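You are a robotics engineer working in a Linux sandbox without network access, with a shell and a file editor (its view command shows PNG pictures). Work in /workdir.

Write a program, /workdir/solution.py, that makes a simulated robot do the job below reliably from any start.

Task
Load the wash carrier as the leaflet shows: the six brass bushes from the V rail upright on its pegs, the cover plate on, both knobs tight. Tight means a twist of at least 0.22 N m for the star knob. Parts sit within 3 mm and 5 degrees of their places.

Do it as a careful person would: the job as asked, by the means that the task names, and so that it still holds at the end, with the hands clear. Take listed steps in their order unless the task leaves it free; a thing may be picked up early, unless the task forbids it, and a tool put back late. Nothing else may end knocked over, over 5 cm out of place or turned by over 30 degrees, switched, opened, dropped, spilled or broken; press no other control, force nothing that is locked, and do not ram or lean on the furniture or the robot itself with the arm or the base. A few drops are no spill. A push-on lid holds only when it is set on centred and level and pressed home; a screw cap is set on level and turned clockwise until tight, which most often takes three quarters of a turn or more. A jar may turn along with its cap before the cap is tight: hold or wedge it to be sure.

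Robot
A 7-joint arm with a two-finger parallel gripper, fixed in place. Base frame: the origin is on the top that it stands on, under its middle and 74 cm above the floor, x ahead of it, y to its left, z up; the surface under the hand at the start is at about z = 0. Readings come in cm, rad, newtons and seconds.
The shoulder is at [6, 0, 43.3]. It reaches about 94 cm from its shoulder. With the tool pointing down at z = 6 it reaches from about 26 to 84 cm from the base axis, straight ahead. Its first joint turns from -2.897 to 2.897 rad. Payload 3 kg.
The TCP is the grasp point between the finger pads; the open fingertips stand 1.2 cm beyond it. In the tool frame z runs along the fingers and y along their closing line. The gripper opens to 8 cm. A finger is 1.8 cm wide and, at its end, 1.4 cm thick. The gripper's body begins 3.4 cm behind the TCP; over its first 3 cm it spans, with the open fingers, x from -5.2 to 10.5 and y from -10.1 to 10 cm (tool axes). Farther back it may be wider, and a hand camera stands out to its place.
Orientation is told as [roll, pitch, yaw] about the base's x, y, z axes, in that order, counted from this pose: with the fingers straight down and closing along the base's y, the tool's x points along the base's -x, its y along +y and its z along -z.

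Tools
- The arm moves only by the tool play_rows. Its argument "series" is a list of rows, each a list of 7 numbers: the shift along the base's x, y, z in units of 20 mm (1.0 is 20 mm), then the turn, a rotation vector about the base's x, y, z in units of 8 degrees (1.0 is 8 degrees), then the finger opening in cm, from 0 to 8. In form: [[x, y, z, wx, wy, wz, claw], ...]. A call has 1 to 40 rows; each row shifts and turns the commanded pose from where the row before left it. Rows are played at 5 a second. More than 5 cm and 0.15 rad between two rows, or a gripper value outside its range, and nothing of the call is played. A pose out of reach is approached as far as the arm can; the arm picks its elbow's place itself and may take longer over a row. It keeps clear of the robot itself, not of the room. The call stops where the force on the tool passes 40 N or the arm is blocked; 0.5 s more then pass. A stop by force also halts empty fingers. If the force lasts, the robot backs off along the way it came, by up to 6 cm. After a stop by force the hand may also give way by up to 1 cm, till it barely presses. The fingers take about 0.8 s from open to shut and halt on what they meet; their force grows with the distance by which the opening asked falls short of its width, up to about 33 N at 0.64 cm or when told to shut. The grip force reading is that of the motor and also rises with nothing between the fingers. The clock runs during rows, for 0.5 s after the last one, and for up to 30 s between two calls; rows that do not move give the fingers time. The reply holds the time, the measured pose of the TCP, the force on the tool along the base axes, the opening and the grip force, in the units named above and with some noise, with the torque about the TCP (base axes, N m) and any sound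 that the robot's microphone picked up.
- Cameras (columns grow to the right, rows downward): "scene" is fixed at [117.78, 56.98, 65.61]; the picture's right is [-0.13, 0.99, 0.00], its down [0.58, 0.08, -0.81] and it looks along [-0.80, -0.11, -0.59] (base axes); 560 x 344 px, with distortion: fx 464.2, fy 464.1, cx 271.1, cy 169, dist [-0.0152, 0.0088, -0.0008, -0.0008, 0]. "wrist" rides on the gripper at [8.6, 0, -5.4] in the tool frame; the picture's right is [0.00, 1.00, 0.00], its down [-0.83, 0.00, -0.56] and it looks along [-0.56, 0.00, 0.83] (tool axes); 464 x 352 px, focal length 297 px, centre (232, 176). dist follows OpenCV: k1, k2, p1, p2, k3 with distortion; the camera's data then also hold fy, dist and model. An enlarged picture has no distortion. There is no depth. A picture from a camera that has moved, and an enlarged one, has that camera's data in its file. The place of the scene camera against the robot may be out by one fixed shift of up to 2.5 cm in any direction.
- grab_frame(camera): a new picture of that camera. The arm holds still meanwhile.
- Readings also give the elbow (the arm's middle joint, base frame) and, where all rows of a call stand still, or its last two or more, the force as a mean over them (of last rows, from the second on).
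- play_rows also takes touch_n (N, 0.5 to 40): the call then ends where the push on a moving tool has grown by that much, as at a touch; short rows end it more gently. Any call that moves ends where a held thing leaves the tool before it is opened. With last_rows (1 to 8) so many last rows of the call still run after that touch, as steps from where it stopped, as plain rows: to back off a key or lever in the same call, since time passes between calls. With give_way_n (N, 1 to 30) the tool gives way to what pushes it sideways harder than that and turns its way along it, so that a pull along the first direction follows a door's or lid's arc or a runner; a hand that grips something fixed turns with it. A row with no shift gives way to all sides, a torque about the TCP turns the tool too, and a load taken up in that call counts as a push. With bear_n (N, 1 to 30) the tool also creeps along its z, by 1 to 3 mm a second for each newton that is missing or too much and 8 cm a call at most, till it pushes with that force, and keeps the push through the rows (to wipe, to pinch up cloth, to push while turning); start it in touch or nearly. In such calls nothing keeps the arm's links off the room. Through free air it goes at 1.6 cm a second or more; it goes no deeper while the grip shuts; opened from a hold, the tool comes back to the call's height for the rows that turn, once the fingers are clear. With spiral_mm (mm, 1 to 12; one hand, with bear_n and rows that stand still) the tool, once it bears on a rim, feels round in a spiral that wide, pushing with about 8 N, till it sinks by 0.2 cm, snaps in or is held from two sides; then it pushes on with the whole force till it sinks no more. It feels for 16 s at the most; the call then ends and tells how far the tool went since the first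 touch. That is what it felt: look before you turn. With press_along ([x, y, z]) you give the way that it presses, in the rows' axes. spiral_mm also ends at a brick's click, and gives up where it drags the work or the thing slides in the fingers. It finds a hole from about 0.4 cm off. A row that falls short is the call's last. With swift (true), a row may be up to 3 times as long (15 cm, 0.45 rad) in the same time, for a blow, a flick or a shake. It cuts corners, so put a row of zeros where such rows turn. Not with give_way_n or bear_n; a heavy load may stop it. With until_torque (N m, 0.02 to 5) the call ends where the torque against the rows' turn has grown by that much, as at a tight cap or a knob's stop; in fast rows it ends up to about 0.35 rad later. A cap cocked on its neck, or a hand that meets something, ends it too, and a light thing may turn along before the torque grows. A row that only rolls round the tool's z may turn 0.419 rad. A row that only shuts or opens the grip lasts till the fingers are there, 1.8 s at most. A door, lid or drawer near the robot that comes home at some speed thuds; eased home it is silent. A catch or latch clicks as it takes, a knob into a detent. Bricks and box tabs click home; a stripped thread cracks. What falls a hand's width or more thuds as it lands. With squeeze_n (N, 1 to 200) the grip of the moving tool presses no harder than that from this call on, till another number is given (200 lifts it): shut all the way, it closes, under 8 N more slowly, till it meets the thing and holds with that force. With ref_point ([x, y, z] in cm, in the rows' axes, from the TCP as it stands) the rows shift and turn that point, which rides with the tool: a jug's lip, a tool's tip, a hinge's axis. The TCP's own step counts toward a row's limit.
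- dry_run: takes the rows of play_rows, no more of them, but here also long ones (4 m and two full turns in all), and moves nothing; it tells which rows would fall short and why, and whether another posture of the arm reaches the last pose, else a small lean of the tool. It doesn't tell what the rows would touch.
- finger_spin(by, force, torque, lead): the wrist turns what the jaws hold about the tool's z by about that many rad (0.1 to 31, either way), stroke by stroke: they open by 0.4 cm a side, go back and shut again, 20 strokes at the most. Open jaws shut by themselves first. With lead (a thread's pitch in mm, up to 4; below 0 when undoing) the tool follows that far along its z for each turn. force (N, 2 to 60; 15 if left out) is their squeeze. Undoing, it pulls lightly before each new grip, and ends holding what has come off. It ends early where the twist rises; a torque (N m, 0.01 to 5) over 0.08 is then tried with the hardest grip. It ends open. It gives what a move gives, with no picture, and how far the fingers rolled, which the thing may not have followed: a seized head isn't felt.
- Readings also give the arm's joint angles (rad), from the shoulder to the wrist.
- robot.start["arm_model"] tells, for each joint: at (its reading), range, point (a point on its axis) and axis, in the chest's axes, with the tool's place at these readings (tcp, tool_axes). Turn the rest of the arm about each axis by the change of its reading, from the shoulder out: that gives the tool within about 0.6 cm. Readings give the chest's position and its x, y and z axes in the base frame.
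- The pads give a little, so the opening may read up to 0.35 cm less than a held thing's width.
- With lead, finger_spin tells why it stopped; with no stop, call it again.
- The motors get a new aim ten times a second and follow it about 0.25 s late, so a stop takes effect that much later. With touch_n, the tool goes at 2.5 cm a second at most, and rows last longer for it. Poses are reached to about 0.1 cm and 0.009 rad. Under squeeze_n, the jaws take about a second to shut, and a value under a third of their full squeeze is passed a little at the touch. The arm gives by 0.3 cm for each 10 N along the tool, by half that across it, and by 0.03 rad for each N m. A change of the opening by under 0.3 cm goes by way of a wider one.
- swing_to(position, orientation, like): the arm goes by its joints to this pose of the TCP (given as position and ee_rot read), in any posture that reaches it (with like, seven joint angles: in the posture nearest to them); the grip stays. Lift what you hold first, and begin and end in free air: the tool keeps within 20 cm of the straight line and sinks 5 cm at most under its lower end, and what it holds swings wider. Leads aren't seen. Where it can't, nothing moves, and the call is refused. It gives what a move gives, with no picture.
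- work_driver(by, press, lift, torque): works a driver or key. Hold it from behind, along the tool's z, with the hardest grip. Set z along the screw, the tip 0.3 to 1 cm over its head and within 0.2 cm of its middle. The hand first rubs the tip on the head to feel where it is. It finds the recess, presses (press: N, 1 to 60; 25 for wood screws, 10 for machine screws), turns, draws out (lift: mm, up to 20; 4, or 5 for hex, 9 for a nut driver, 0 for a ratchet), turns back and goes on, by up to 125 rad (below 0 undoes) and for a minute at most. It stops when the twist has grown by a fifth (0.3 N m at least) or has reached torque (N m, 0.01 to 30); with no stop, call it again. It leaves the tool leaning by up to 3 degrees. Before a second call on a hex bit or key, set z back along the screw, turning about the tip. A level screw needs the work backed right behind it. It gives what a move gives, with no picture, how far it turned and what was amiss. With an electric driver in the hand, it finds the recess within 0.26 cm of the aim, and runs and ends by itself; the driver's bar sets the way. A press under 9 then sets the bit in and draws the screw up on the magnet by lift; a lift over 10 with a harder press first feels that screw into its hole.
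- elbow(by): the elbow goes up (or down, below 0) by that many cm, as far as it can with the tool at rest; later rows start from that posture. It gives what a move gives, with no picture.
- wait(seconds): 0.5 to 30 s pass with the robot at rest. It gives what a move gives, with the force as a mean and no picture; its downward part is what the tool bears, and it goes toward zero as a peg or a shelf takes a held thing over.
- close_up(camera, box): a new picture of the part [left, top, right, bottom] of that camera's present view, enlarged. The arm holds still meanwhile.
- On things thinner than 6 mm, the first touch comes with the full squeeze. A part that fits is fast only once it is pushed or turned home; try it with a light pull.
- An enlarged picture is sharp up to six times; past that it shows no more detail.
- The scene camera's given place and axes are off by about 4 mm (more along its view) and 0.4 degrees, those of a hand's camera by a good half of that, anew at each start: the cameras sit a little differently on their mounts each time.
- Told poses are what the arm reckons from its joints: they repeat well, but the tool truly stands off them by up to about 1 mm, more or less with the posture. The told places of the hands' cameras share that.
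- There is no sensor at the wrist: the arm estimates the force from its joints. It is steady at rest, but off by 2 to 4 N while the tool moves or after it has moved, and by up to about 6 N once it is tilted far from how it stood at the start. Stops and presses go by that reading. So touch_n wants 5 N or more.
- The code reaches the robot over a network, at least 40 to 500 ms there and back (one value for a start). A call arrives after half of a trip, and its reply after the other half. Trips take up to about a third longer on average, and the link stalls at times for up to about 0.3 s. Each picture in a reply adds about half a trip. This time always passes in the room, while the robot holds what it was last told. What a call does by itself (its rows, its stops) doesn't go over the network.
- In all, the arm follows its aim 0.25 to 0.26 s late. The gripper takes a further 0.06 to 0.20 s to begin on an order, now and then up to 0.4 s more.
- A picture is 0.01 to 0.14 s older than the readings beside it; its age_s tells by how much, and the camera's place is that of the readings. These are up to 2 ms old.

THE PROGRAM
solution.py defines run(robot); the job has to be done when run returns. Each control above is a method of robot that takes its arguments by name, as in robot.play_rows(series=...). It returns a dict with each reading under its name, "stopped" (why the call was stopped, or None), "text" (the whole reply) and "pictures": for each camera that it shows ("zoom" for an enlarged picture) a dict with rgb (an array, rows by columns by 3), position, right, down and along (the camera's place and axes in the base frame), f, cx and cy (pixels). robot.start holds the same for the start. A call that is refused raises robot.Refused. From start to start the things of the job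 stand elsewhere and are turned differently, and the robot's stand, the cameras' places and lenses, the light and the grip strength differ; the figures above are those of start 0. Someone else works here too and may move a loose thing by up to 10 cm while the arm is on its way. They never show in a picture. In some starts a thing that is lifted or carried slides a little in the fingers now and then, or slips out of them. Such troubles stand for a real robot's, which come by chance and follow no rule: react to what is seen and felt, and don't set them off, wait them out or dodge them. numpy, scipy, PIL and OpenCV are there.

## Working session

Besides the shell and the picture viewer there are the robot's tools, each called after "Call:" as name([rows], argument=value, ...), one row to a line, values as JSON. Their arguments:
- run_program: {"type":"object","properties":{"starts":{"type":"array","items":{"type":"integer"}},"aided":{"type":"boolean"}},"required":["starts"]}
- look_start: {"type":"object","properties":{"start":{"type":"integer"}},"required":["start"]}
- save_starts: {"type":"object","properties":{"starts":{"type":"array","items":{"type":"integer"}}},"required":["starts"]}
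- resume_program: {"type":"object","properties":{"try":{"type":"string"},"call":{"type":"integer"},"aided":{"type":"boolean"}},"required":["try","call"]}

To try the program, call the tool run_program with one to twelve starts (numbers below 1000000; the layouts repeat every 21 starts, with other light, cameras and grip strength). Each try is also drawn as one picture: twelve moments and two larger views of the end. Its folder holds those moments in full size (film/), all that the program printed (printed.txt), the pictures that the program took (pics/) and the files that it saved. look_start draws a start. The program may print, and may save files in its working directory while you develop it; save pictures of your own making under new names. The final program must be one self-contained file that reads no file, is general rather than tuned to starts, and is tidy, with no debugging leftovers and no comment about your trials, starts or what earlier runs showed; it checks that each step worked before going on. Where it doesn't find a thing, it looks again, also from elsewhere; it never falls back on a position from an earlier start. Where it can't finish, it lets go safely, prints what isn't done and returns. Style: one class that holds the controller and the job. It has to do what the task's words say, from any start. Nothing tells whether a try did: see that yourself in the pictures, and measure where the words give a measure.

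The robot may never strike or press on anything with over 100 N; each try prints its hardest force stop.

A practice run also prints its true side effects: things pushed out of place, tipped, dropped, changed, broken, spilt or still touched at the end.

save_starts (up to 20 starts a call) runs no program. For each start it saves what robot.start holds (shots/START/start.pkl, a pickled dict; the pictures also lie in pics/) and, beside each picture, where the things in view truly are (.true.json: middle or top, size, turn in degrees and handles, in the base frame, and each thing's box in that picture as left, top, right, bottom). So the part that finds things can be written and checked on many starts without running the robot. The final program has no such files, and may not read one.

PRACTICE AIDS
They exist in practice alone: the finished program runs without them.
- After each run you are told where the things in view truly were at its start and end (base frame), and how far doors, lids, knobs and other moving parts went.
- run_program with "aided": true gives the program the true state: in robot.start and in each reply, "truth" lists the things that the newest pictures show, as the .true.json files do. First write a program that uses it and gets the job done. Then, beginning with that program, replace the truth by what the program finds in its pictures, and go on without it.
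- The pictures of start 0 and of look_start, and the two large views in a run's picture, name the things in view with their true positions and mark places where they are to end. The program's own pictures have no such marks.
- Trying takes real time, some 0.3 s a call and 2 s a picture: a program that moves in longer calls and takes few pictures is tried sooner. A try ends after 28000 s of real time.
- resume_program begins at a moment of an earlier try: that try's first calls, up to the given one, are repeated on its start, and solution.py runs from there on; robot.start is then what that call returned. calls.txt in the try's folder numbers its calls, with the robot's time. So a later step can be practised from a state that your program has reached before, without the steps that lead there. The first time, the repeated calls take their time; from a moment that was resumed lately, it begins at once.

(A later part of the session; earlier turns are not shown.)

```bash
cd /workdir; ls; cat tmp/kcov0.txt | head -50; echo; cat tmp/kcov1.txt | head -50; pgrep -af kcov; wc -l src/*.py
```

```text
build.sh
dev.sh
dev_main.py
ed.py
fake.py
final.sh
kin.py
lay.py
lg.py
log.txt
meas.py
mont.py
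off.py
old
pics
resume.txt
runs
scn.py
shots
solution.py
src
start0
tmp
0 BAD up   [18.6 30.4] uv [-13.  -7.] car [-24.   6.] look 3 plans 0 None
0 ok  up   [24.4 20.7] uv [-16. -18.] car [-24.  -5.] look 3 plans 60 0 3.4
0 ok  tilt [21.9 20.8] uv [-18. -16.] car [-26.  -4.] look 3 plans 56 0 6.1
0 ok  up   [29.1 17.8] uv [-15. -23.] car [-21. -10.] look 3 plans 60 0 1.9
0 ok  up   [23.8 30.9] uv [ -9. -10.] car [-19.   4.] look 3 plans 28 0 6.2
0 ok  tilt [19.9 24.9] uv [-16. -12.] car [-25.   1.] look 3 plans 58 0 4.8
0 ok  up   [23.7 26.2] uv [-13. -13.] car [-22.   0.] look 3 plans 60 0 5.1
0 ok  up   [17.9 15.8] uv [-24. -17.] car [-32.  -6.] look 3 plans 57 0 2.2
0 ok  tilt [24.3 25.2] uv [-13. -15.] car [-21.  -1.] look 3 plans 58 0 29.1
0 ok  up   [28.3 10.1] uv [-21. -28.] car [-26. -16.] look 3 plans 240 0 1.9
0 ok  up   [29.1 13.5] uv [-18. -26.] car [-23. -14.] look 3 plans 120 0 1.8
0 ok  tilt [26.3 17.7] uv [-17. -21.] car [-24.  -9.] look 3 plans 60 0 3.6
0 ok  up   [19.8 23.7] uv [-17. -12.] car [-26.  -0.] look 3 plans 47 0 5.0
0 ok  up   [24.4 13. ] uv [-21. -23.] car [-28. -12.] look 3 plans 110 0 1.7
0 ok  tilt [29.1 17.9] uv [-15. -23.] car [-21. -10.] look 3 plans 60 0 3.7
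0 ok  up   [32.9 17.2] uv [-12. -26.] car [-18. -12.] look 3 plans 59 0 1.7
0 ok  up   [32.6 13.6] uv [-15. -29.] car [-20. -15.] look 3 plans 120 0 1.4
0 ok  tilt [27.3 18.1] uv [-16. -22.] car [-23.  -9.] look 3 plans 60 0 2.9
2 ok  up   [ 13.2 -16.6] uv [-35. -22.] car [-34.  -5.] look 3 plans 59 0 1.7
2 BAD up   [17.4 -5.1] uv [-31. -10.] car [-30.   7.] look 0 plans 8 0 5.2
2 ok  tilt [ 17.1 -12. ] uv [-31. -17.] car [-30.  -0.] look 3 plans 48 0 2.0
2 BAD up   [  6.5 -12.4] uv [-41. -17.] car [-41.  -1.] look 1 plans 0 None
2 BAD up   [  9.1 -11.9] uv [-39. -17.] car [-38.  -0.] look 1 plans 0 None
2 ok  tilt [ 19.7 -11.6] uv [-28. -17.] car [-28.   0.] look 3 plans 22 0 8.7
2 ok  up   [  7.9 -15.9] uv [-40. -21.] car [-39.  -4.] look 3 plans 59 0 1.9
2 ok  up   [ 18.2 -21.1] uv [-30. -26.] car [-29.  -9.] look 3 plans 120 0 1.9
2 ok  tilt [ 16.2 -13.4] uv [-32. -18.] car [-31.  -1.] look 3 plans 38 0 1.9
2 ok  up   [ 80.8 -18.5] uv [ 33. -23.] car [33. -5.] look 3 plans 56 0 0.9
2 ok  up   [ 80.  -15.5] uv [ 32. -20.] car [33. -2.] look 3 plans 60 0 0.1
2 ok  tilt [ 74.9 -19.7] uv [ 27. -25.] car [28. -6.] look 3 plans 22 0 0.4
2 ok  up   [ 70.6 -12.6] uv [ 23. -18.] car [23.  1.] look 3 plans 60 0 1.2
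2 ok  up   [ 68.3 -10.4] uv [ 20. -15.] car [21.  3.] look 3 plans 55 0 1.4
2 ok  tilt [ 72.7 -19.1] uv [ 25. -24.] car [25. -6.] look 3 plans 30 0 0.3
2 ok  up   [ 72.3 -23.5] uv [ 24. -28.] car [ 25. -10.] look 3 plans 60 0 0.3
2 ok  up   [ 79.6 -15.2] uv [ 32. -20.] car [32. -2.] look 3 plans 60 0 0.2
2 ok  tilt [ 70.8 -19.3] uv [ 23. -24.] car [23. -6.] look 3 plans 60 0 1.6
4 ok  up   [  2.6 -35.5] uv [-21. -28.] car [-24.  -6.] look 3 plans 60 0 1.7
4 ok  up   [ 12.9 -24.4] uv [-22. -13.] car [-21.   9.] look 3 plans 50 0 3.4
4 ok  tilt [  7.8 -30.1] uv [-21. -21.] car [-22.   1.] look 3 plans 120 0 6.8
4 ok  up   [  6.3 -21.9] uv [-28. -16.] car [-28.   7.] look 3 plans 42 0 1.8
4 ok  up   [  6.6 -36.9] uv [-17. -26.] car [-19.  -5.] look 3 plans 60 0 2.4
4 ok  tilt [  8.4 -29.5] uv [-21. -20.] car [-22.   2.] look 3 plans 110 0 28.0
4 ok  up   [ 14.3 -20.8] uv [-23. -10.] car [-22.  12.] look 3 plans 57 0 4.3
4 ok  up   [ 18.5 -25.7] uv [-17. -10.] car [-15.  11.] look 3 plans 60 0 5.3
4 ok  tilt [ 11.  -29.3] uv [-20. -18.] car [-20.   4.] look 3 plans 60 0 5.8
4 ok  up   [  7.8 -20.8] uv [-28. -14.] car [-27.   9.] look 3 plans 79 0 2.5
4 ok  up   [  3.7 -29.5] uv [-25. -23.] car [-26.  -1.] look 3 plans 60 0 1.9
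4 ok  tilt [  3.  -24.1] uv [-29. -20.] car [-29.   4.] look 3 plans 60 0 3.7
4 ok  up   [ -3.7 -23.2] uv [-34. -24.] car [-35.   1.] look 3 plans 60 0 1.9
4 ok  up   [  9.  -31.4] uv [-19. -21.] car [-20.   1.] look 3 plans 60 0 2.0

1 ok  up   [ 16.1 -18.9] uv [-23.  -7.] car [-23.  11.] look 3 plans 38 0 5.6
1 ok  up   [  3.9 -13.6] uv [-36. -12.] car [-36.   6.] look 1 plans 17 0 5.5
1 ok  tilt [  6.3 -20.6] uv [-29. -15.] car [-29.   3.] look 3 plans 58 0 0.6
1 ok  up   [ 11.7 -25. ] uv [-22. -14.] car [-22.   4.] look 3 plans 53 0 3.9
1 ok  up   [ 13.8 -25.6] uv [-20. -13.] car [-20.   5.] look 3 plans 54 0 5.5
1 ok  tilt [ 10.6 -20. ] uv [-26. -12.] car [-26.   6.] look 3 plans 41 0 8.5
1 ok  up   [  8.1 -16.5] uv [-31. -11.] car [-31.   7.] look 3 plans 53 0 2.3
1 ok  up   [  4.  -22.9] uv [-29. -18.] car [-29.  -0.] look 3 plans 115 0 1.6
1 ok  tilt [ 10.9 -25.1] uv [-23. -15.] car [-22.   3.] look 3 plans 51 0 28.9
1 ok  up   [29.9 -6.4] uv [-22.  12.] car [-23.  30.] look 3 plans 45 0 6.8
1 ok  up   [25.6 -4.2] uv [-27.  10.] car [-28.  28.] look 3 plans 33 0 2.7
1 ok  tilt [29.  -8.9] uv [-21.   9.] car [-22.  28.] look 3 plans 56 0 5.7
1 ok  up   [ 33.3 -17.2] uv [-12.   6.] car [-13.  25.] look 3 plans 60 0 3.2
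1 ok  up   [29.5 -2.9] uv [-25.  14.] car [-26.  32.] look 3 plans 45 1 5.8
1 ok  tilt [ 30.8 -12.4] uv [-17.   8.] car [-18.  27.] look 3 plans 60 0 10.4
1 ok  up   [25.2 -5.1] uv [-27.   9.] car [-28.  27.] look 3 plans 117 0 4.4
1 ok  up   [24.  -3.2] uv [-29.  10.] car [-30.  28.] look 3 plans 28 0 3.7
1 ok  tilt [ 29.5 -13. ] uv [-18.   7.] car [-19.  25.] look 3 plans 60 0 6.1
3 ok  up   [ 48.3 -24.3] uv [  1. -29.] car [  1. -12.] look 3 plans 60 0 1.6
3 ok  up   [ 53.2 -23.5] uv [  6. -28.] car [  6. -12.] look 3 plans 60 0 2.0
3 ok  tilt [ 58.4 -23.4] uv [ 11. -28.] car [ 11. -12.] look 3 plans 60 0 27.8
3 ok  up   [ 56.4 -22.1] uv [  9. -27.] car [  9. -10.] look 3 plans 60 0 3.2
3 ok  up   [ 62.3 -23.3] uv [ 15. -28.] car [ 15. -12.] look 3 plans 60 0 1.7
3 ok  tilt [ 57.7 -24.1] uv [ 10. -29.] car [ 10. -12.] look 3 plans 60 0 6.4
3 ok  up   [ 48.2 -22.8] uv [  1. -28.] car [  1. -11.] look 3 plans 60 0 2.3
3 ok  up   [ 49.2 -22.4] uv [  2. -27.] car [  2. -10.] look 3 plans 60 0 2.1
3 ok  tilt [ 56.3 -24.3] uv [  9. -29.] car [  9. -12.] look 3 plans 53 0 11.1
3 ok  up   [23.1 -6. ] uv [-25. -11.] car [-24.   7.] look 3 plans 34 0 4.1
3 ok  up   [ 14.6 -10.5] uv [-33. -16.] car [-32.   3.] look 3 plans 46 0 4.8
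3 ok  tilt [ 20.1 -14.8] uv [-27. -20.] car [-27.  -1.] look 3 plans 49 0 5.7
3 ok  up   [ 17.6 -16.8] uv [-30. -22.] car [-29.  -3.] look 3 plans 57 0 1.7
3 ok  up   [ 24.4 -20.4] uv [-23. -26.] car [-23.  -7.] look 3 plans 60 0 1.7
3 ok  tilt [ 22.3 -15.5] uv [-25. -21.] car [-25.  -2.] look 3 plans 53 0 3.4
3 ok  up   [ 25.9 -11.7] uv [-22. -17.] car [-21.   1.] look 3 plans 30 0 5.5
3 ok  up   [ 17.4 -23.6] uv [-30. -29.] car [-30. -10.] look 3 plans 120 0 1.7
3 ok  tilt [ 19.4 -14.1] uv [-28. -19.] car [-28.  -1.] look 3 plans 52 0 3.5
5 ok  up   [ 10.8 -16.4] uv [-29. -19.] car [-33.   1.] look 3 plans 55 0 1.8
5 ok  up   [ 19.3 -11.2] uv [-26.  -9.] car [-30.  11.] look 3 plans 40 0 2.8
5 ok  tilt [ 13.  -15.6] uv [-28. -17.] car [-32.   3.] look 3 plans 51 0 0.7
5 ok  up   [ 22.4 -18.4] uv [-19. -12.] car [-23.   8.] look 3 plans 60 0 2.6
5 BAD up   [11.7 -9.6] uv [-33. -13.] car [-37.   7.] look 2 plans 0 None
5 ok  tilt [ 15.9 -16. ] uv [-25. -15.] car [-29.   5.] look 3 plans 53 0 2.7
5 ok  up   [ 19.7 -22. ] uv [-19. -17.] car [-23.   3.] look 3 plans 59 0 3.4
5 ok  up   [ 22.5 -14.7] uv [-22.  -9.] car [-26.  10.] look 3 plans 32 0 3.4
5 ok  tilt [ 13.2 -18.5] uv [-26. -19.] car [-30.   1.] look 3 plans 50 0 6.6
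5 ok  up   [29.1  6.6] uv [-32.  10.] car [-35.  30.] look 3 plans 176 0 2.0
5 ok  up   [27.8  2.6] uv [-30.   7.] car [-34.  27.] look 3 plans 183 0 1.9
5 ok  tilt [24.7 -1.3] uv [-30.   2.] car [-33.  22.] look 3 plans 36 0 8.9
5 ok  up   [30.6  0.7] uv [-27.   7.] car [-30.  27.] look 3 plans 117 0 1.9
5 ok  up   [33.2  0.6] uv [-25.   9.] car [-28.  29.] look 3 plans 120 0 2.5
   259 src/00_head.py
   380 src/10_arm.py
   320 src/20_vision.py
   294 src/30_find.py
   214 src/40_job.py
   162 src/41_cover.py
   234 src/42_knob.py
    63 src/49_work.py
     4 src/90_run.py
   117 src/dev_tail.py
  2047 total
```

```bash
cd /workdir; ls runs | tail -15; cat runs/033_start57/printed.txt; echo ----; cat runs/033_start58/printed.txt
```

```text
032_start50
032_start53
032_start58
033_start41
033_start42
033_start45
033_start53
033_start54
033_start55
033_start56
033_start57
033_start58
033_start59
033_start60
033_start61
Setback: the cover does not lie on the bushes.
Done: the bushes stand on their pegs, the cover is on and both knobs are tight.
----
Setback: the stud is out of reach.
Done: the bushes stand on their pegs, the cover is on and both knobs are tight.
```

```bash
cd /workdir; grep -c . tmp/kcov0.txt tmp/kcov1.txt; grep BAD tmp/kcov0.txt tmp/kcov1.txt; cat src/00_head.py
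```

```text
tmp/kcov0.txt:198
tmp/kcov1.txt:180
tmp/kcov0.txt:0 BAD up   [18.6 30.4] uv [-13.  -7.] car [-24.   6.] look 3 plans 0 None
tmp/kcov0.txt:2 BAD up   [17.4 -5.1] uv [-31. -10.] car [-30.   7.] look 0 plans 8 0 5.2
tmp/kcov0.txt:2 BAD up   [  6.5 -12.4] uv [-41. -17.] car [-41.  -1.] look 1 plans 0 None
tmp/kcov0.txt:2 BAD up   [  9.1 -11.9] uv [-39. -17.] car [-38.  -0.] look 1 plans 0 None
tmp/kcov0.txt:12 BAD up   [13.5 -4.8] uv [-34. -10.] car [-38.   7.] look 0 plans 0 None
tmp/kcov0.txt:12 BAD up   [15.4 -2.4] uv [-33.  -8.] car [-37.  10.] look 0 plans 0 None
tmp/kcov1.txt:5 BAD up   [11.7 -9.6] uv [-33. -13.] car [-37.   7.] look 2 plans 0 None
tmp/kcov1.txt:15 BAD up   [16.3 -5.8] uv [-32. -21.] car [-37. -11.] look 0 plans 57 0 3.9
tmp/kcov1.txt:15 BAD up   [15.9  3.1] uv [-32. -12.] car [-39.  -3.] look 0 plans 0 None
"""Loads the wash carrier: six bushes upright on its pegs, the cover plate on, both star knobs tight.

Lengths are in cm and angles in rad. A pose is a 4 x 4 matrix in the robot's base frame.
"""
import collections
import contextlib
import copy
import functools
import itertools

import cv2
import numpy as np
from scipy import ndimage
from scipy.optimize import least_squares
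from scipy.spatial.transform import Rotation

UP = np.array([0.0, 0.0, 1.0])
TOOL_DOWN = np.diag([-1.0, 1.0, -1.0])
DEG = np.pi / 180

BUSH_RADIUS, BUSH_BORE, BUSH_LENGTH, BUSH_PITCH, BUSH_CHAMFER = 2.72, 2.02, 6.7, 7.6, 0.13
RAIL_AXIS_HEIGHT, RAIL_HALF_LENGTH, WALL_DISTANCE = 5.95, 24.2, 36.0
CARRIER_HALF, CARRIER_TOP = (15.5, 8.0), 1.4
PEGS = np.array([[x, y] for y in (4.3, -4.3) for x in (-8.6, 0.0, 8.6)])
PEG_TOP, PEG_RADIUS = 3.6, 2.0
STUDS = np.array([[-13.8, 0.0], [13.8, 0.0]])
STUD_TOP, STUD_RADIUS, THREAD_PITCH = 10.3, 0.4, 0.125
COVER_HALF, COVER_THICKNESS, COVER_HOLE = (15.54, 7.335), 0.74, 1.46
COVER_SEAT = CARRIER_TOP + BUSH_LENGTH
KNOB_SEAT, KNOB_START = COVER_SEAT + 0.65, STUD_TOP - 0.78
HANDLE_HALF, HANDLE_MIDDLE, HANDLE_TOP = (4.8, 0.8), 3.7, 4.4
KNOB_RADIUS, KNOB_HOLE, KNOB_HEIGHT, KNOB_PROFILE = 1.9, 0.41, 2.2, (1.9, 1.68, 1.42, 1.68)
HUB_RADIUS, HUB_LENGTH, STAR_MIDDLE = 0.92, 0.8, np.array([0.0, 0.0, 1.5])
LEAFLET_HALF_WIDTH, LEAFLET_LENGTH, LEAFLET_LEAN = 21.0, 30.6, 30 * DEG

STAND_MIDDLE, STAND_HALF, REACH, LONGEST_STRETCH = (-3.5, 5.0), 18.5, 88.0, 71.2
TOUCH, TWIST = 13.0, 0.35
WIDTH = {'bush': 5.35, 'cover': 1.6, 'knob': 3.5}
OPENING = {'bush': 7.5, 'peg': 6.6, 'cover': 4.5, 'knob': 5.6, 'holes': 7.2}
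LEANS = np.array([0, 8, -8, 16, -16, 23, -23, 30, -30, -36, -42, -47]) * DEG
MOST_LEAN = {'bush': 66 * DEG, 'knob': 46 * DEG}
GRIP_HEIGHT = {'bush': BUSH_LENGTH - 1.3, 'knob': 2.1}
BODY = {'bush': (BUSH_RADIUS, -BUSH_LENGTH / 2, BUSH_LENGTH / 2), 'knob': (KNOB_RADIUS, 0.0, KNOB_HEIGHT)}

MAT_COLOUR = np.array([83.0, 110.0, 92.0], np.float32)
CELL = 0.5
CHART = np.stack(np.meshgrid(np.arange(-50, 125, CELL), np.arange(-115, 115, CELL), 0.0, indexing='ij'), -1)[:, :, 0]


def turn(axis, angle):
    """The rotation matrix for an angle about an axis."""
    return Rotation.from_rotvec(unit(axis) * angle).as_matrix()


def unit(vector):
    vector = np.asarray(vector, float)
    return vector / np.linalg.norm(vector, axis=-1, keepdims=True)


def pose(position=(0, 0, 0), rotation=np.eye(3)):
    result = np.eye(4)
    result[:3, :3], result[:3, 3] = rotation, position
    return result


def flat(x, y, yaw, z=0.0):
    """The pose of something that stands level."""
    return pose((x, y, z), turn(UP, yaw))


def tool_pose(position, heading, lean=0.0, roll=0.0):
    """A tool pose: fingers leaning toward `heading`, the camera behind them, rolled about that direction."""
    return pose(position, turn(UP, heading) @ turn((1, 0, 0), roll) @ turn((0, 1, 0), -lean) @ TOOL_DOWN)


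def level(frame, z=0.0):
    """The level pose at a frame's place and heading."""
    return flat(*frame[:2, 3], yaw_of(frame), z)


def lying(x, y, yaw, z):
    """The pose of a bush whose axis, its z, lies level along a heading."""
    return flat(x, y, yaw, z) @ pose(rotation=np.array([[0.0, 0, 1], [1, 0, 0], [0, 1, 0]]))


def shifted(frame, by):
    return pose(frame[:3, 3] + by, frame[:3, :3])


def place(frame, points):
    """Points given in a frame, in the axes that the frame is given in."""
    return np.asarray(points, float) @ frame[:3, :3].T + frame[:3, 3]


def inverse(frame):
    return pose(-frame[:3, :3].T @ frame[:3, 3], frame[:3, :3].T)


def yaw_of(frame):
    return np.arctan2(frame[1, 0], frame[0, 0])


def wrap(angle, period=2 * np.pi):
    return (angle + period / 2) % period - period / 2


def tilt_of(frame):
    return np.arccos(np.clip(frame[2, 2], -1, 1))


def between(start, end, share):
    """The pose at a share of the straight way between two poses."""
    way = Rotation.from_matrix(end[:3, :3] @ start[:3, :3].T).as_rotvec()
    return pose(start[:3, 3] + share * (end[:3, 3] - start[:3, 3]),
                Rotation.from_rotvec(way * share).as_matrix() @ start[:3, :3])


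def apart(start, end):
    """The distance and the angle between two poses."""
    return (np.linalg.norm(end[:3, 3] - start[:3, 3]),
            Rotation.from_matrix(end[:3, :3] @ start[:3, :3].T).magnitude())


def shell(low, high, step=0.7):
    """Points on the surface of a box."""
    axes = [np.linspace(a, b, max(2, int(np.ceil((b - a) / step)) + 1)) for a, b in zip(low, high)]
    grid = np.stack(np.meshgrid(*axes, indexing='ij'), -1).reshape(-1, 3)
    return grid[(np.isclose(grid, low) | np.isclose(grid, high)).any(1)]


def ring(radius, z=0.0, count=24, centre=(0, 0)):
    angles = np.arange(count) * 2 * np.pi / count
    return np.c_[centre[0] + radius * np.cos(angles), centre[1] + radius * np.sin(angles), np.full(count, z)]


def block(frame, low, high):
    """A box as a solid: its pose, its half sizes and the radius that rounds its outline."""
    low, high = np.array(low, float), np.array(high, float)
    return frame @ pose((low + high) / 2), (high - low) / 2, 0.0


def post(frame, centre, radius, bottom, top):
    """A cylinder along a frame's z as a solid."""
    return frame @ pose((*centre, (bottom + top) / 2)), np.array([0, 0, (top - bottom) / 2]), radius


def corners_of(solid):
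    """Points whose convex hull holds a solid."""
    frame, half, radius = solid
    return place(frame, (shell(-half, half, 999)[:, None] + ring(radius * 1.08, 0, 8)).reshape(-1, 3))


def distance_to(solids, points):
    """The distance of each point from the nearest solid; below zero inside one."""
    nearest = np.full(points.shape[:-1], 99.0, np.float32)
    points = points.astype(np.float32)
    for frame, half, radius in solids:
        frame = frame.astype(np.float32)
        beyond = np.abs((points - frame[:3, 3]) @ frame[:3, :3]) - half.astype(np.float32)
        x, y, z = beyond[..., 0], beyond[..., 1], beyond[..., 2]
        side = np.hypot(np.maximum(x, 0), np.maximum(y, 0)) + np.minimum(np.maximum(x, y), 0) - np.float32(radius)
        nearest = np.minimum(nearest, np.hypot(np.maximum(side, 0), np.maximum(z, 0))
                             + np.minimum(np.maximum(side, z), 0))
    return nearest


def circle_edge(radius, z, centre=(0, 0), count=32, hole=False):
    """Edge points round a circle; each row holds a point, the edge's direction and the way out of the material."""
    outward = ring(1.0, 0.0, count)
    return np.c_[ring(radius, z, count, centre), np.cross(UP, outward), -outward if hole else outward]


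def polygon_edge(corners, z, step, trim):
    """Edge points along a polygon whose corners run anticlockwise."""
    corners = np.c_[corners, np.full(len(corners), z)]
    rows = []
    for a, b in zip(corners, np.roll(corners, -1, 0)):
        along = unit(b - a)
        points = np.linspace(a + trim * along, b - trim * along, max(2, int(np.linalg.norm(b - a) / step)))
        rows.append(np.c_[points, np.tile(np.r_[along, np.cross(along, UP)], (len(points), 1))])
    return np.vstack(rows)


def rectangle(half):
    return np.array([[-1, -1], [1, -1], [1, 1], [-1, 1]]) * half


def nudge(values):
    """The small motion for a shift and a rotation vector."""
    return pose(values[:3], Rotation.from_rotvec(values[3:6]).as_matrix())


def spread(frame, *steps):
    """Poses about a frame: all combinations of the shifts along and the turns about its axes."""
    steps = steps + ((0.0,),) * (6 - len(steps))
    values = np.stack(np.meshgrid(*steps, indexing='ij'), -1).reshape(-1, 6)
    motions = np.tile(np.eye(4), (len(values), 1, 1))
    motions[:, :3, :3], motions[:, :3, 3] = Rotation.from_rotvec(values[:, 3:]).as_matrix(), values[:, :3]
    return frame @ motions


def span(reach, step):
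    """Evenly spaced values from -reach to reach."""
    return np.linspace(-reach, reach, 2 * int(round(reach / step)) + 1)


def ramp(values, low, high):
    return np.clip((values - low) / (high - low), 0, 1)


def whiteness(rgb):
    return np.minimum(rgb[..., 0], rgb[..., 2])


def brightness(rgb):
    return rgb[..., 1]


def blueness(rgb):
    return rgb[..., 2] - rgb[..., 0]


def goldness(rgb):
    return 1.5 * rgb[..., 0] - rgb[..., 2]


def shine(rgb):
    return 2 * rgb[..., 0] - rgb[..., 2]


def greenness(rgb):
    return (rgb[..., 1] - (rgb[..., 0] + rgb[..., 2]) / 2) / (rgb[..., 1] + 10)


def colour_classes(rgb):
    """For each kind of surface, how much each pixel looks like it, from 0 to 1."""
    rgb = cv2.GaussianBlur(rgb, (0, 0), 0.8)
    red, green, blue = np.moveaxis(rgb, 2, 0)
    tint, greenish = (red - blue) / (np.maximum(red, blue) + 10), ramp(greenness(rgb), 0.07, 0.13)
    neutral = ramp(np.abs(tint), 0.24, 0.16)
    return {'mat': greenish * ramp(np.abs(tint + 0.09), 0.25, 0.17) * ramp(green, 45, 65),
            'white': (1 - greenish) * neutral * ramp(whiteness(rgb), 105, 130),
            'dark': (1 - greenish) * neutral * ramp(green, 135, 115),
            'blue': ramp(-tint, 0.28, 0.4) * ramp(blue, 60, 90),
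            'brass': ramp(tint, 0.06, 0.16) * ramp(red, 85, 115) * ramp(red - green, -25, -10)
            * ramp(green - blue, 10, 20)}


STAR = ring(1.0) * np.tile(KNOB_PROFILE, 6)[:, None]
SURFACE = {'cover': shell((*np.negative(COVER_HALF), 0), (*COVER_HALF, COVER_THICKNESS), 1.5),
           'bush': np.vstack([ring(BUSH_RADIUS, z, 12) for z in span(BUSH_LENGTH / 2, 1.7)]),
           'knob': np.vstack([ring(HUB_RADIUS, 0.0, 12), ring(1.8, HUB_LENGTH, 12), ring(1.8, KNOB_HEIGHT, 12)])}


def resting(name, frame, floor=0.0):
    """A thing's pose, raised or lowered till its lowest point is at the floor's height."""
    return shifted(frame, UP * (floor - place(frame, SURFACE[name])[:, 2].min()))
```

```bash
cd /workdir; cat src/10_arm.py
```

```text
class CarrierLoader:
    """The controller and the job."""

    def __init__(self, robot):
        self.robot = robot
        self.load_arm_model(robot.start)
        self.opening = 8.0
        self.holding, self.held, self.load = None, None, np.zeros((0, 3))
        self.note(robot.start)
        self.gain, self.mount, self.calibrated = np.ones(3, np.float32), np.eye(4), False
        self.view = self.as_view(robot.start['pictures']['wrist'])
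        self.camera_on_tool = inverse(self.tool) @ self.view['told']
        self.rail = self.carrier = self.cover = self.leaflet = None
        self.bushes, self.knobs, self.clutter, self.false_knobs = [], [], None, []
        self.mat = self.bench = None
        self.filled, self.knobs_on, self.stud_axes, self.good_places = [], [], {}, []
        self.aim, self.failed_poses, self.dice = self.tool, [], np.random.default_rng(0)
        self.parking_tries, self.cover_on, self.tight = {0: 3, len(PEGS): 3}, False, False

    # ------------------------------------------------------------------ the arm's model

    def load_arm_model(self, start):
        model = start['arm_model']
        chest = pose(start['chest position'], np.array(start['chest axes']).T)
        self.model_angles = np.array(model['at'])
        self.low, self.high = np.array(model['range']).T
        self.joint_points = place(chest, model['point'])
        self.joint_axes = unit(np.array(model['axis']) @ chest[:3, :3].T)
        self.model_tool = chest @ pose(model['tcp'], Rotation.from_matrix(np.array(model['tool_axes']).T).as_matrix())
        self.shoulder = self.joint_points[0]
        self.wrist_on_tool = place(inverse(self.model_tool), self.joint_points[4])
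        camera = pose((9.4, 0, -6.8), turn((0, 1, 0), -34 * DEG))
        self.hand_body = np.vstack([
            shell((-1.9, -10.1, -5.0), (1.9, 10.1, -3.4)), shell((-2.8, -10.2, -11.5), (2.8, 10.2, -6.5), 1.5),
            shell((-5.3, -2.2, -8.3), (-2.9, 2.2, -4.4)), place(camera, shell((-1.3,) * 3, (1.3,) * 3)),
            np.linspace((3, 0, -9), (8, 0, -7), 6), shell((-4.3, -9.3, -15.5), (4.3, 0, -11.5), 2.0),
            ring(4.6, -11.4, 16)])

    def chain(self, postures):
        """For each posture: the tool's pose, a point on each joint's axis, and the axes."""
        count = len(postures)
        rotation, offset = np.tile(np.eye(3), (count, 1, 1)), np.zeros((count, 3))
        points, axes = np.empty((count, 7, 3)), np.empty((count, 7, 3))
        for joint, (point, axis) in enumerate(zip(self.joint_points, self.joint_axes)):
            points[:, joint], axes[:, joint] = rotation @ point + offset, rotation @ axis
            angle = (postures[:, joint] - self.model_angles[joint])[:, None, None]
            cross = np.cross(np.eye(3), axis)
            rotation = rotation @ (np.eye(3) + np.sin(angle) * cross + (1 - np.cos(angle)) * (cross @ cross))
            offset = points[:, joint] - rotation @ point
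        moved = np.tile(np.eye(4), (count, 1, 1))
        moved[:, :3, :3], moved[:, :3, 3] = rotation, offset
        return moved @ self.model_tool, points, axes

    def solve(self, targets, seeds, rounds=40, relax=True):
        """Postures for the target poses, each found from its seed, and which of them get there."""
        postures = np.array(seeds, float)
        middle, half = (self.high + self.low) / 2, (self.high - self.low) / 2
        for step in range(rounds + 1):
            tools, points, axes = self.chain(postures)
            error = np.c_[(targets[:, :3, 3] - tools[:, :3, 3]) / 30,
                          Rotation.from_matrix(targets[:, :3, :3] @ tools[:, :3, :3].transpose(0, 2, 1)).as_rotvec()]
            if step == rounds:
                return postures, np.abs(error).max(1) < 1e-3
            rates = np.concatenate([np.cross(axes, tools[:, None, :3, 3] - points) / 30, axes], 2)
            damped = rates @ np.linalg.inv(rates.transpose(0, 2, 1) @ rates + 2e-3 * np.eye(6))
            change = (damped @ error[..., None])[..., 0]
            if relax and step < rounds - 8:
                wish = -np.sign(postures - middle) * np.maximum(np.abs(postures - middle) - (half - 0.45), 0)
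                wish[:, 2] -= 0.15 * postures[:, 2]
                change += wish - (damped @ (rates.transpose(0, 2, 1) @ wish[..., None]))[..., 0]
            change *= np.minimum(1, 0.4 / (np.abs(change).max(1, keepdims=True) + 1e-9))
            postures = np.clip(postures + change, self.low + 0.03, self.high - 0.03)

    def seeds(self, target):
        """Some postures from which to look for a way to reach a pose."""
        offset = target[:3, 3] - self.shoulder
        bearing = np.arctan2(offset[1], offset[0])
        twist = wrap(bearing - np.arctan2(-target[0, 1], target[1, 1]) + 0.8) - 0.8
        reach = np.clip((np.hypot(*offset[:2]) - 30) / 50, 0, 1)
        plain = np.array([bearing, 0.2 + reach, 0, 2.6 - 1.6 * reach, 0, 0.6, twist])
        found = [self.joints, plain]
        for side in (-1, 1):
            for roll in (1.3, 2.4):
                seed = plain + side * np.array([-0.3, 0, 0.3, 0, roll, 0, 0])
                seed[6] = wrap(twist - side * roll + 0.8) - 0.8
                found.append(seed)
        return np.clip(found, self.low + 0.2, self.high - 0.2)

    # ------------------------------------------------------------------ clearances

    def solids(self, without=()):
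        """All that the hand has to keep clear of, but for the things named.

        The 'bush' and the 'knob' are those that are next in turn: the first of their lists.
        """
        base = pose()
        found = []
        if 'stand' not in without:
            found += [block(flat(*STAND_MIDDLE, 0), (-STAND_HALF, -STAND_HALF, 7), (STAND_HALF, STAND_HALF, 10)),
                      post(base, (0, 0), 11.5, 0, 7), post(base, self.shoulder[:2], 8.0, 10, 50),
                      post(base, (-18, 16), 5, 10, 110), block(base, (-10, -10, 10), (8, 10, 20))]
        if 'table' not in without:
            found.append(block(base, (-200, -200, -50), (200, 200, 0)))
            if self.rail is not None:
                found.append(block(self.rail, (-200, WALL_DISTANCE, 0), (200, 200, 200)))
        if 'clutter' not in without:
            found += self.clutter or []
        if self.rail is not None and 'rail' not in without:
            found += [block(self.rail, (-RAIL_HALF_LENGTH, -4, 0), (RAIL_HALF_LENGTH, 4, 1.0)),
                      block(self.rail, (-RAIL_HALF_LENGTH, -2.35, 0), (RAIL_HALF_LENGTH, 2.35, 4.2))]
            found += [block(self.rail, (end - 0.3, -2, 0), (end + 0.3, 2, 4.55)) for end in (-23.9, 23.9)]
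        if self.leaflet is not None:
            board = self.leaflet @ pose(rotation=turn((1, 0, 0), -LEAFLET_LEAN))
            found.append(block(board, (-LEAFLET_HALF_WIDTH, 0, 0), (LEAFLET_HALF_WIDTH, 4, LEAFLET_LENGTH)))
            found.append(block(self.leaflet, (-LEAFLET_HALF_WIDTH, 9, 0), (LEAFLET_HALF_WIDTH, 19.5, 15)))
        if self.carrier is not None and 'carrier' not in without:
            found.append(block(self.carrier, (*np.negative(CARRIER_HALF), 0), (*CARRIER_HALF, CARRIER_TOP)))
            if 'pegs' not in without:
                found += [post(self.carrier, peg, PEG_RADIUS, 0, PEG_TOP) for peg in PEGS]
        if self.carrier is not None and 'loaded' not in without:
            found += [post(self.carrier, PEGS[peg], BUSH_RADIUS, CARRIER_TOP, COVER_SEAT) for peg in self.filled]
        if self.carrier is not None and 'studs' not in without:
            found += [post(self.carrier, stud, STUD_RADIUS + 0.2, CARRIER_TOP, STUD_TOP) for stud in STUDS]
            found += [post(self.carrier, STUDS[stud], KNOB_RADIUS, COVER_SEAT, STUD_TOP + 1) for stud in self.knobs_on]
        if self.cover is not None and self.holding != 'cover':
            if 'plate' not in without:
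                found.append(block(self.cover, (*np.negative(COVER_HALF), 0), (*COVER_HALF, COVER_THICKNESS)))
            if 'handle' not in without:
                found.append(block(self.cover, (*np.negative(HANDLE_HALF), 0), (*HANDLE_HALF, HANDLE_TOP)))
        found += [post(bush, (0, 0), BUSH_RADIUS, -BUSH_LENGTH / 2, BUSH_LENGTH / 2)
                  for bush in self.bushes['bush' in without:]]
        found += [post(knob, (0, 0), KNOB_RADIUS, 0, KNOB_HEIGHT) for knob in self.knobs['knob' in without:]]
        return found

    @staticmethod
    def fingers(opening):
        half = opening / 2
        one = np.vstack([shell((-0.95, half, -0.6), (0.95, half + 1.45, 1.2), 0.5),
                         shell((-1.0, half + 0.8, -1.6), (1.0, half + 2.0, -0.6)),
                         shell((-1.05, half + 1.2, -3.4), (1.05, half + 2.6, -1.9))])
        return np.vstack([one, one * (1, -1, 1)])

    @staticmethod
    def room(tools, points, solids):
        """For each tool pose, the least distance between points that ride with the tool and the solids."""
        tools = np.asarray(tools)
        reach = np.linalg.norm(points, axis=1).max() + 4
        near = [solid for solid in solids if distance_to([solid], tools[:, :3, 3]).min() < reach]
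        return np.concatenate([
            distance_to(near, points @ part[:, :3, :3].transpose(0, 2, 1) + part[:, None, :3, 3]).min(1)
            for part in np.array_split(tools, len(tools) // 50 + 1)])

    def arm_room(self, postures, solids):
        """For each posture, the least distance between the arm's links and the solids or the upper arm."""
        tools, points, axes = self.chain(postures)
        elbow, wrist, tcp, along = points[:, 3], points[:, 4], tools[:, :3, 3], tools[:, :3, 2]
        balls = np.stack([elbow, (elbow + wrist) / 2, wrist, wrist + 5 * axes[:, 5], wrist - 5 * axes[:, 5],
                          tcp - 15 * along, tcp - 20 * along, tcp - 25 * along], 1)
        radii = np.array([8, 6.5, 6, 5, 5, 4.6, 4.8, 4.8])
        outer = (distance_to(solids, balls) - radii).min(1)
        upper = self.shoulder + np.linspace(0, 0.7, 5)[:, None, None] * (points[:, 2] - self.shoulder)
        inner = np.linalg.norm(balls[None, :, 2:] - upper[:, :, None], axis=3) - radii[2:] - 6.5
        return np.minimum(outer, inner.min((0, 2)))

    def stretch(self, tools):
        """For each tool pose, how far from the shoulder the wrist has to be."""
        along = tools[..., :3, 2]
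        way = self.shoulder - tools[..., :3, 3] - self.wrist_on_tool[2] * along
        aside = np.linalg.norm(np.cross(way, along), axis=-1) - np.hypot(*self.wrist_on_tool[:2])
        return np.hypot(aside, (way * along).sum(-1))

    def strain(self, postures):
        """A cost for postures near the joints' ends or full stretch, with the elbow aside or the wrist turned over."""
        margin = np.minimum(postures - self.low, self.high - postures)
        return (12 * (np.maximum(0.35 - margin, 0) ** 2).sum(1) + 0.4 * postures[:, 2] ** 2
                + 3 * np.maximum(0.9 - postures[:, 3], 0) + 5 * np.maximum(0.25 - postures[:, 5], 0)
                + 1.5 * np.maximum(np.abs(postures[:, 4]) - 1.6, 0))

    # ------------------------------------------------------------------ planning

    def plans(self, options, opening, without=(), load=None, least=0.15, keep=60):
        """The options that the arm can carry out, the best first.

        An option is a dict with its 'cost' and its 'poses': the first is where the arm swings to, the others follow
        in straight lines. Each plan gains 'posture' (at the first pose) and 'room'. An option costs more if one like it
        has ended in a setback.
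        """
        if not options:
            return []
        solids, all_solids = self.solids(without), self.solids({'bush', 'knob'}.intersection(without))
        ways = np.array([[between(a, b, share) for a, b in zip(option['poses'], option['poses'][1:])
                          for share in (0.0, 0.45, 0.75)] + [option['poses'][-1]] for option in options])
        count, length = ways.shape[:2]
        tips = self.fingers(opening) if load is None else np.vstack([self.fingers(opening), load])
        tip_room = self.room(ways.reshape(-1, 4, 4), tips, solids).reshape(count, length).min(1)
        body_room = self.room(ways[:, -1], self.hand_body, all_solids)
        good = np.flatnonzero(np.minimum(tip_room, body_room) > least)
        if len(good):
            body_room[good] = self.room(ways[good].reshape(-1, 4, 4), self.hand_body,
                                        all_solids).reshape(-1, length).min(1)
        room = np.minimum(tip_room, body_room)
        costs = (np.array([option['cost'] for option in options]) + 4 * np.maximum(0.8 - tip_room, 0)
                 + 3 * np.maximum(1.2 - body_room, 0))
        for failed in self.failed_poses:
            costs += 1.5 * (np.abs(ways[:, -1] - failed)[:, :3] < (0.3, 0.3, 0.3, 3.0)).all((1, 2))
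        order = [index for index in np.argsort(costs) if room[index] > least]
        found = []
        for first in range(0, len(order), keep):
            batch = order[first:first + keep]
            seeds = np.array([self.seeds(ways[index, -1]) for index in batch])
            owner = np.repeat(batch, seeds.shape[1])
            postures, reached = self.solve(ways[owner, -1], seeds.reshape(-1, 7))
            owner, postures = owner[reached], postures[reached]
            strain = np.zeros(len(owner))
            for step in range(length - 1, -1, -1):
                if not len(owner):
                    break
                postures, reached = self.solve(ways[owner, step], postures, 10, relax=False)
                clear = self.arm_room(postures, all_solids)
                strain = np.maximum(strain, self.strain(postures) + 0.7 * np.maximum(4 - clear, 0))
                reached &= clear > 1.0
                owner, postures, strain = owner[reached], postures[reached], strain[reached]
            total = costs[owner] + strain + 0.25 * np.linalg.norm(postures - self.joints, axis=1)
            for index in set(owner):
                best = np.flatnonzero(owner == index)[total[owner == index].argmin()]
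                found.append({**options[index], 'posture': postures[best], 'room': room[index], 'cost': total[best]})
            if found and first + keep < len(order):
                if min(plan['cost'] for plan in found) < costs[order[first + keep]] + 1:
                    break
        return sorted(found, key=lambda plan: plan['cost'])

    def swing_is_clear(self, start, end, solids, points, tight_ends):
        """Whether the arm can go from one posture to another by its joints.

        The ends that are marked as tight may lie nearer to things than the rest of the way.
        """
        postures = np.linspace(start, end, int(np.abs(end - start).max() / 0.05) + 4)
        tools = self.chain(postures)[0]
        ends = tools[[0, -1], :3, 3]
        distances = np.linalg.norm(tools[:, None, :3, 3] - np.linspace(*ends, 30), axis=2)
        if distances.min(1).max() > 17 or tools[:, 2, 3].min() < ends[:, 2].min() - 4:
            return False
        for room, wanted in ((self.arm_room(postures, solids), 2.0), (self.room(tools, points, solids), 3.0)):
            for index in np.array([0, -1])[list(tight_ends)]:
                wanted = np.minimum(wanted, room[index] - 0.3 + 0.08 * distances[:, index])
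            if (room < wanted).any():
                return False
        return True

    def route(self, goal):
        """The postures by way of which the arm gets to a posture, or None."""
        solids = self.solids()
        points = np.vstack([self.hand_body[::3], self.fingers(self.opening)[::3], self.load])
        if self.swing_is_clear(self.joints, goal, solids, points, (True, True)):
            return [goal]
        for find_stops, least in ((self.raised_stops, 1.0), (self.scattered_stops, 3.0)):
            stops = find_stops(np.array([self.joints, goal]))
            free = (self.arm_room(stops, solids) > 2) & (self.room(self.chain(stops)[0], points, solids) > least)
            way = self.way_through([self.joints, goal, *stops[free][:30]], solids, points)
            if way:
                return way
        return None

    def raised_stops(self, ends):
        """Postures above two postures and above the one midway between them."""
        stops, postures = [], np.vstack([ends, ends.mean(0)])
        for posture, tool in zip(postures, self.chain(postures)[0]):
            outward = unit((tool[:3, 3] - self.shoulder) * (1, 1, 0))
            radius = np.hypot(*(tool[:3, 3] - self.shoulder)[:2])
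            for rise in (0, 6, 13, 22):
                target = shifted(tool, UP * rise + outward * np.clip(50 - radius, -rise, rise))
                stop, reached = self.solve(target[None], posture[None], 20, relax=False)
                stops += list(stop[reached])
            bearing = np.arctan2(outward[1], outward[0])
            twist = np.clip(posture[4] + posture[6], self.low[6] + 0.2, self.high[6] - 0.2)
            stops += [np.array([bearing, -0.1, 0, 2.2, *wrist])
                      for wrist in ((0, 1.0, posture[6]), (0, 0.3, twist), posture[4:] * (1, 0.3, 1))]
        return np.array(stops)

    def scattered_stops(self, ends):
        """Postures strewn about the straight way between two postures."""
        shares = self.dice.uniform(-0.1, 1.1, (400, 1)).clip(0, 1)
        offsets = self.dice.normal(0, (0.3, 0.25, 0.2, 0.25, 0.5, 0.4, 0.7), (400, 7))
        return np.clip(ends[0] + shares * (ends[1] - ends[0]) + offsets, self.low + 0.1, self.high - 0.1)

    def way_through(self, nodes, solids, points):
        """The shortest chain of clear swings that leads from the first of some postures to the second, or None."""
        queue, done = [(0.0, [0])], set()
        while queue:
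            queue.sort(key=lambda item: item[0] + np.abs(nodes[item[1][-1]] - nodes[1]).max())
            cost, way = queue.pop(0)
            last = way[-1]
            if last in done or (last and not self.swing_is_clear(nodes[way[-2]], nodes[last], solids, points,
                                                                 (way[-2] == 0, last == 1))):
                continue
            if last == 1:
                return [nodes[index] for index in way[1:]]
            done.add(last)
            queue += [(cost + 0.6 + np.abs(nodes[last] - node).max(), way + [index])
                      for index, node in enumerate(nodes) if index not in done]
        return None

    # ------------------------------------------------------------------ moving

    def note(self, reply):
        """Takes over the readings of a reply."""
        self.tool = pose(reply['position'], Rotation.from_euler('xyz', reply['ee_rot']).as_matrix() @ TOOL_DOWN)
        self.joints = np.array(reply['joint angles'])
        self.gap = reply['finger_gap']
        self.stopped = reply['stopped']
        if self.holding and self.gap < 0.35 * WIDTH[self.holding]:
            lost, self.holding, self.held, self.load = self.holding, None, None, np.zeros((0, 3))
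            raise RuntimeError(f'the {lost} slipped out of the fingers')

    def swing(self, goal):
        """Swings to a posture through free air, by rows where the robot won't swing; tells whether it got there."""
        for stop in self.route(goal) or []:
            way = self.chain(np.linspace(self.joints, stop, int(np.abs(stop - self.joints).max() / 0.4) + 3))[0]
            angles = Rotation.from_matrix(way[-1, :3, :3] @ TOOL_DOWN).as_euler('xyz')
            try:
                self.note(self.robot.swing_to(position=way[-1, :3, 3].tolist(), orientation=angles.tolist(),
                                              like=stop.tolist()))
            except self.robot.Refused:
                if not self.in_reach(way[1:]):
                    return False
                self.move(*way[1:], speed=15.0)
            self.need(not self.stopped, f'a swing was stopped ({self.stopped})')
        distance, angle = apart(self.tool, self.chain(goal[None])[0][0])
        return distance < 1.0 and angle < 0.05

    def in_reach(self, poses):
        """Whether the robot agrees to go through the poses from where it stands."""
        return 'would fall short' not in self.robot.dry_run(series=self.rows(poses, 25.0, 1.5)[:40])['text']

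    def rows(self, poses, speed=10.0, spin=0.55):
        """Rows that lead through poses in straight lines, at a speed in cm/s and a rate of turn in rad/s."""
        rows, last = [], self.tool
        for target in poses:
            distance, angle = apart(last, target)
            count = int(np.ceil(5 * max(distance / speed, angle / spin, 0.01)))
            shift = (target[:3, 3] - last[:3, 3]) / 2
            twist = Rotation.from_matrix(target[:3, :3] @ last[:3, :3].T).as_rotvec() / (8 * DEG)
            shares = np.r_[0.4, np.ones(count - 1), 0.6] if count > 1 else np.ones(1)
            rows += [[*(shift * share).tolist(), *(twist * share).tolist(), self.opening]
                     for share in shares / shares.sum()]
            last = target
        return rows

    def play(self, rows, **options):
        """Plays rows; tells whether all of them ran."""
        for first in range(0, len(rows), 40):
            self.note(self.robot.play_rows(series=rows[first:first + 40], **options))
            if self.stopped:
                return False
        return True

    def move(self, *poses, speed=10.0, spin=0.55, **options):
        """Moves in straight lines; tells whether the tool got to the last pose."""
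        ran = self.play(self.rows(poses, speed, spin), **options)
        distance, angle = apart(self.tool, poses[-1])
        return ran and distance < 0.5 and angle < 0.04

    def grip(self, opening):
        self.opening = float(opening)
        self.play([[0.0] * 6 + [self.opening]])

    def go(self, plans, tries=6):
        """Swings to the first plan's start from which the robot agrees to do the rest; gives that plan or None."""
        for plan in plans[:tries]:
            if self.swing(plan['posture']) and (len(plan['poses']) == 1 or self.in_reach(plan['poses'][1:])):
                self.aim = plan['poses'][-1]
                return plan
        return None

    @staticmethod
    def need(condition, setback):
        """Ends the present step with a setback unless the condition holds."""
        if not condition:
            raise RuntimeError(setback)
```

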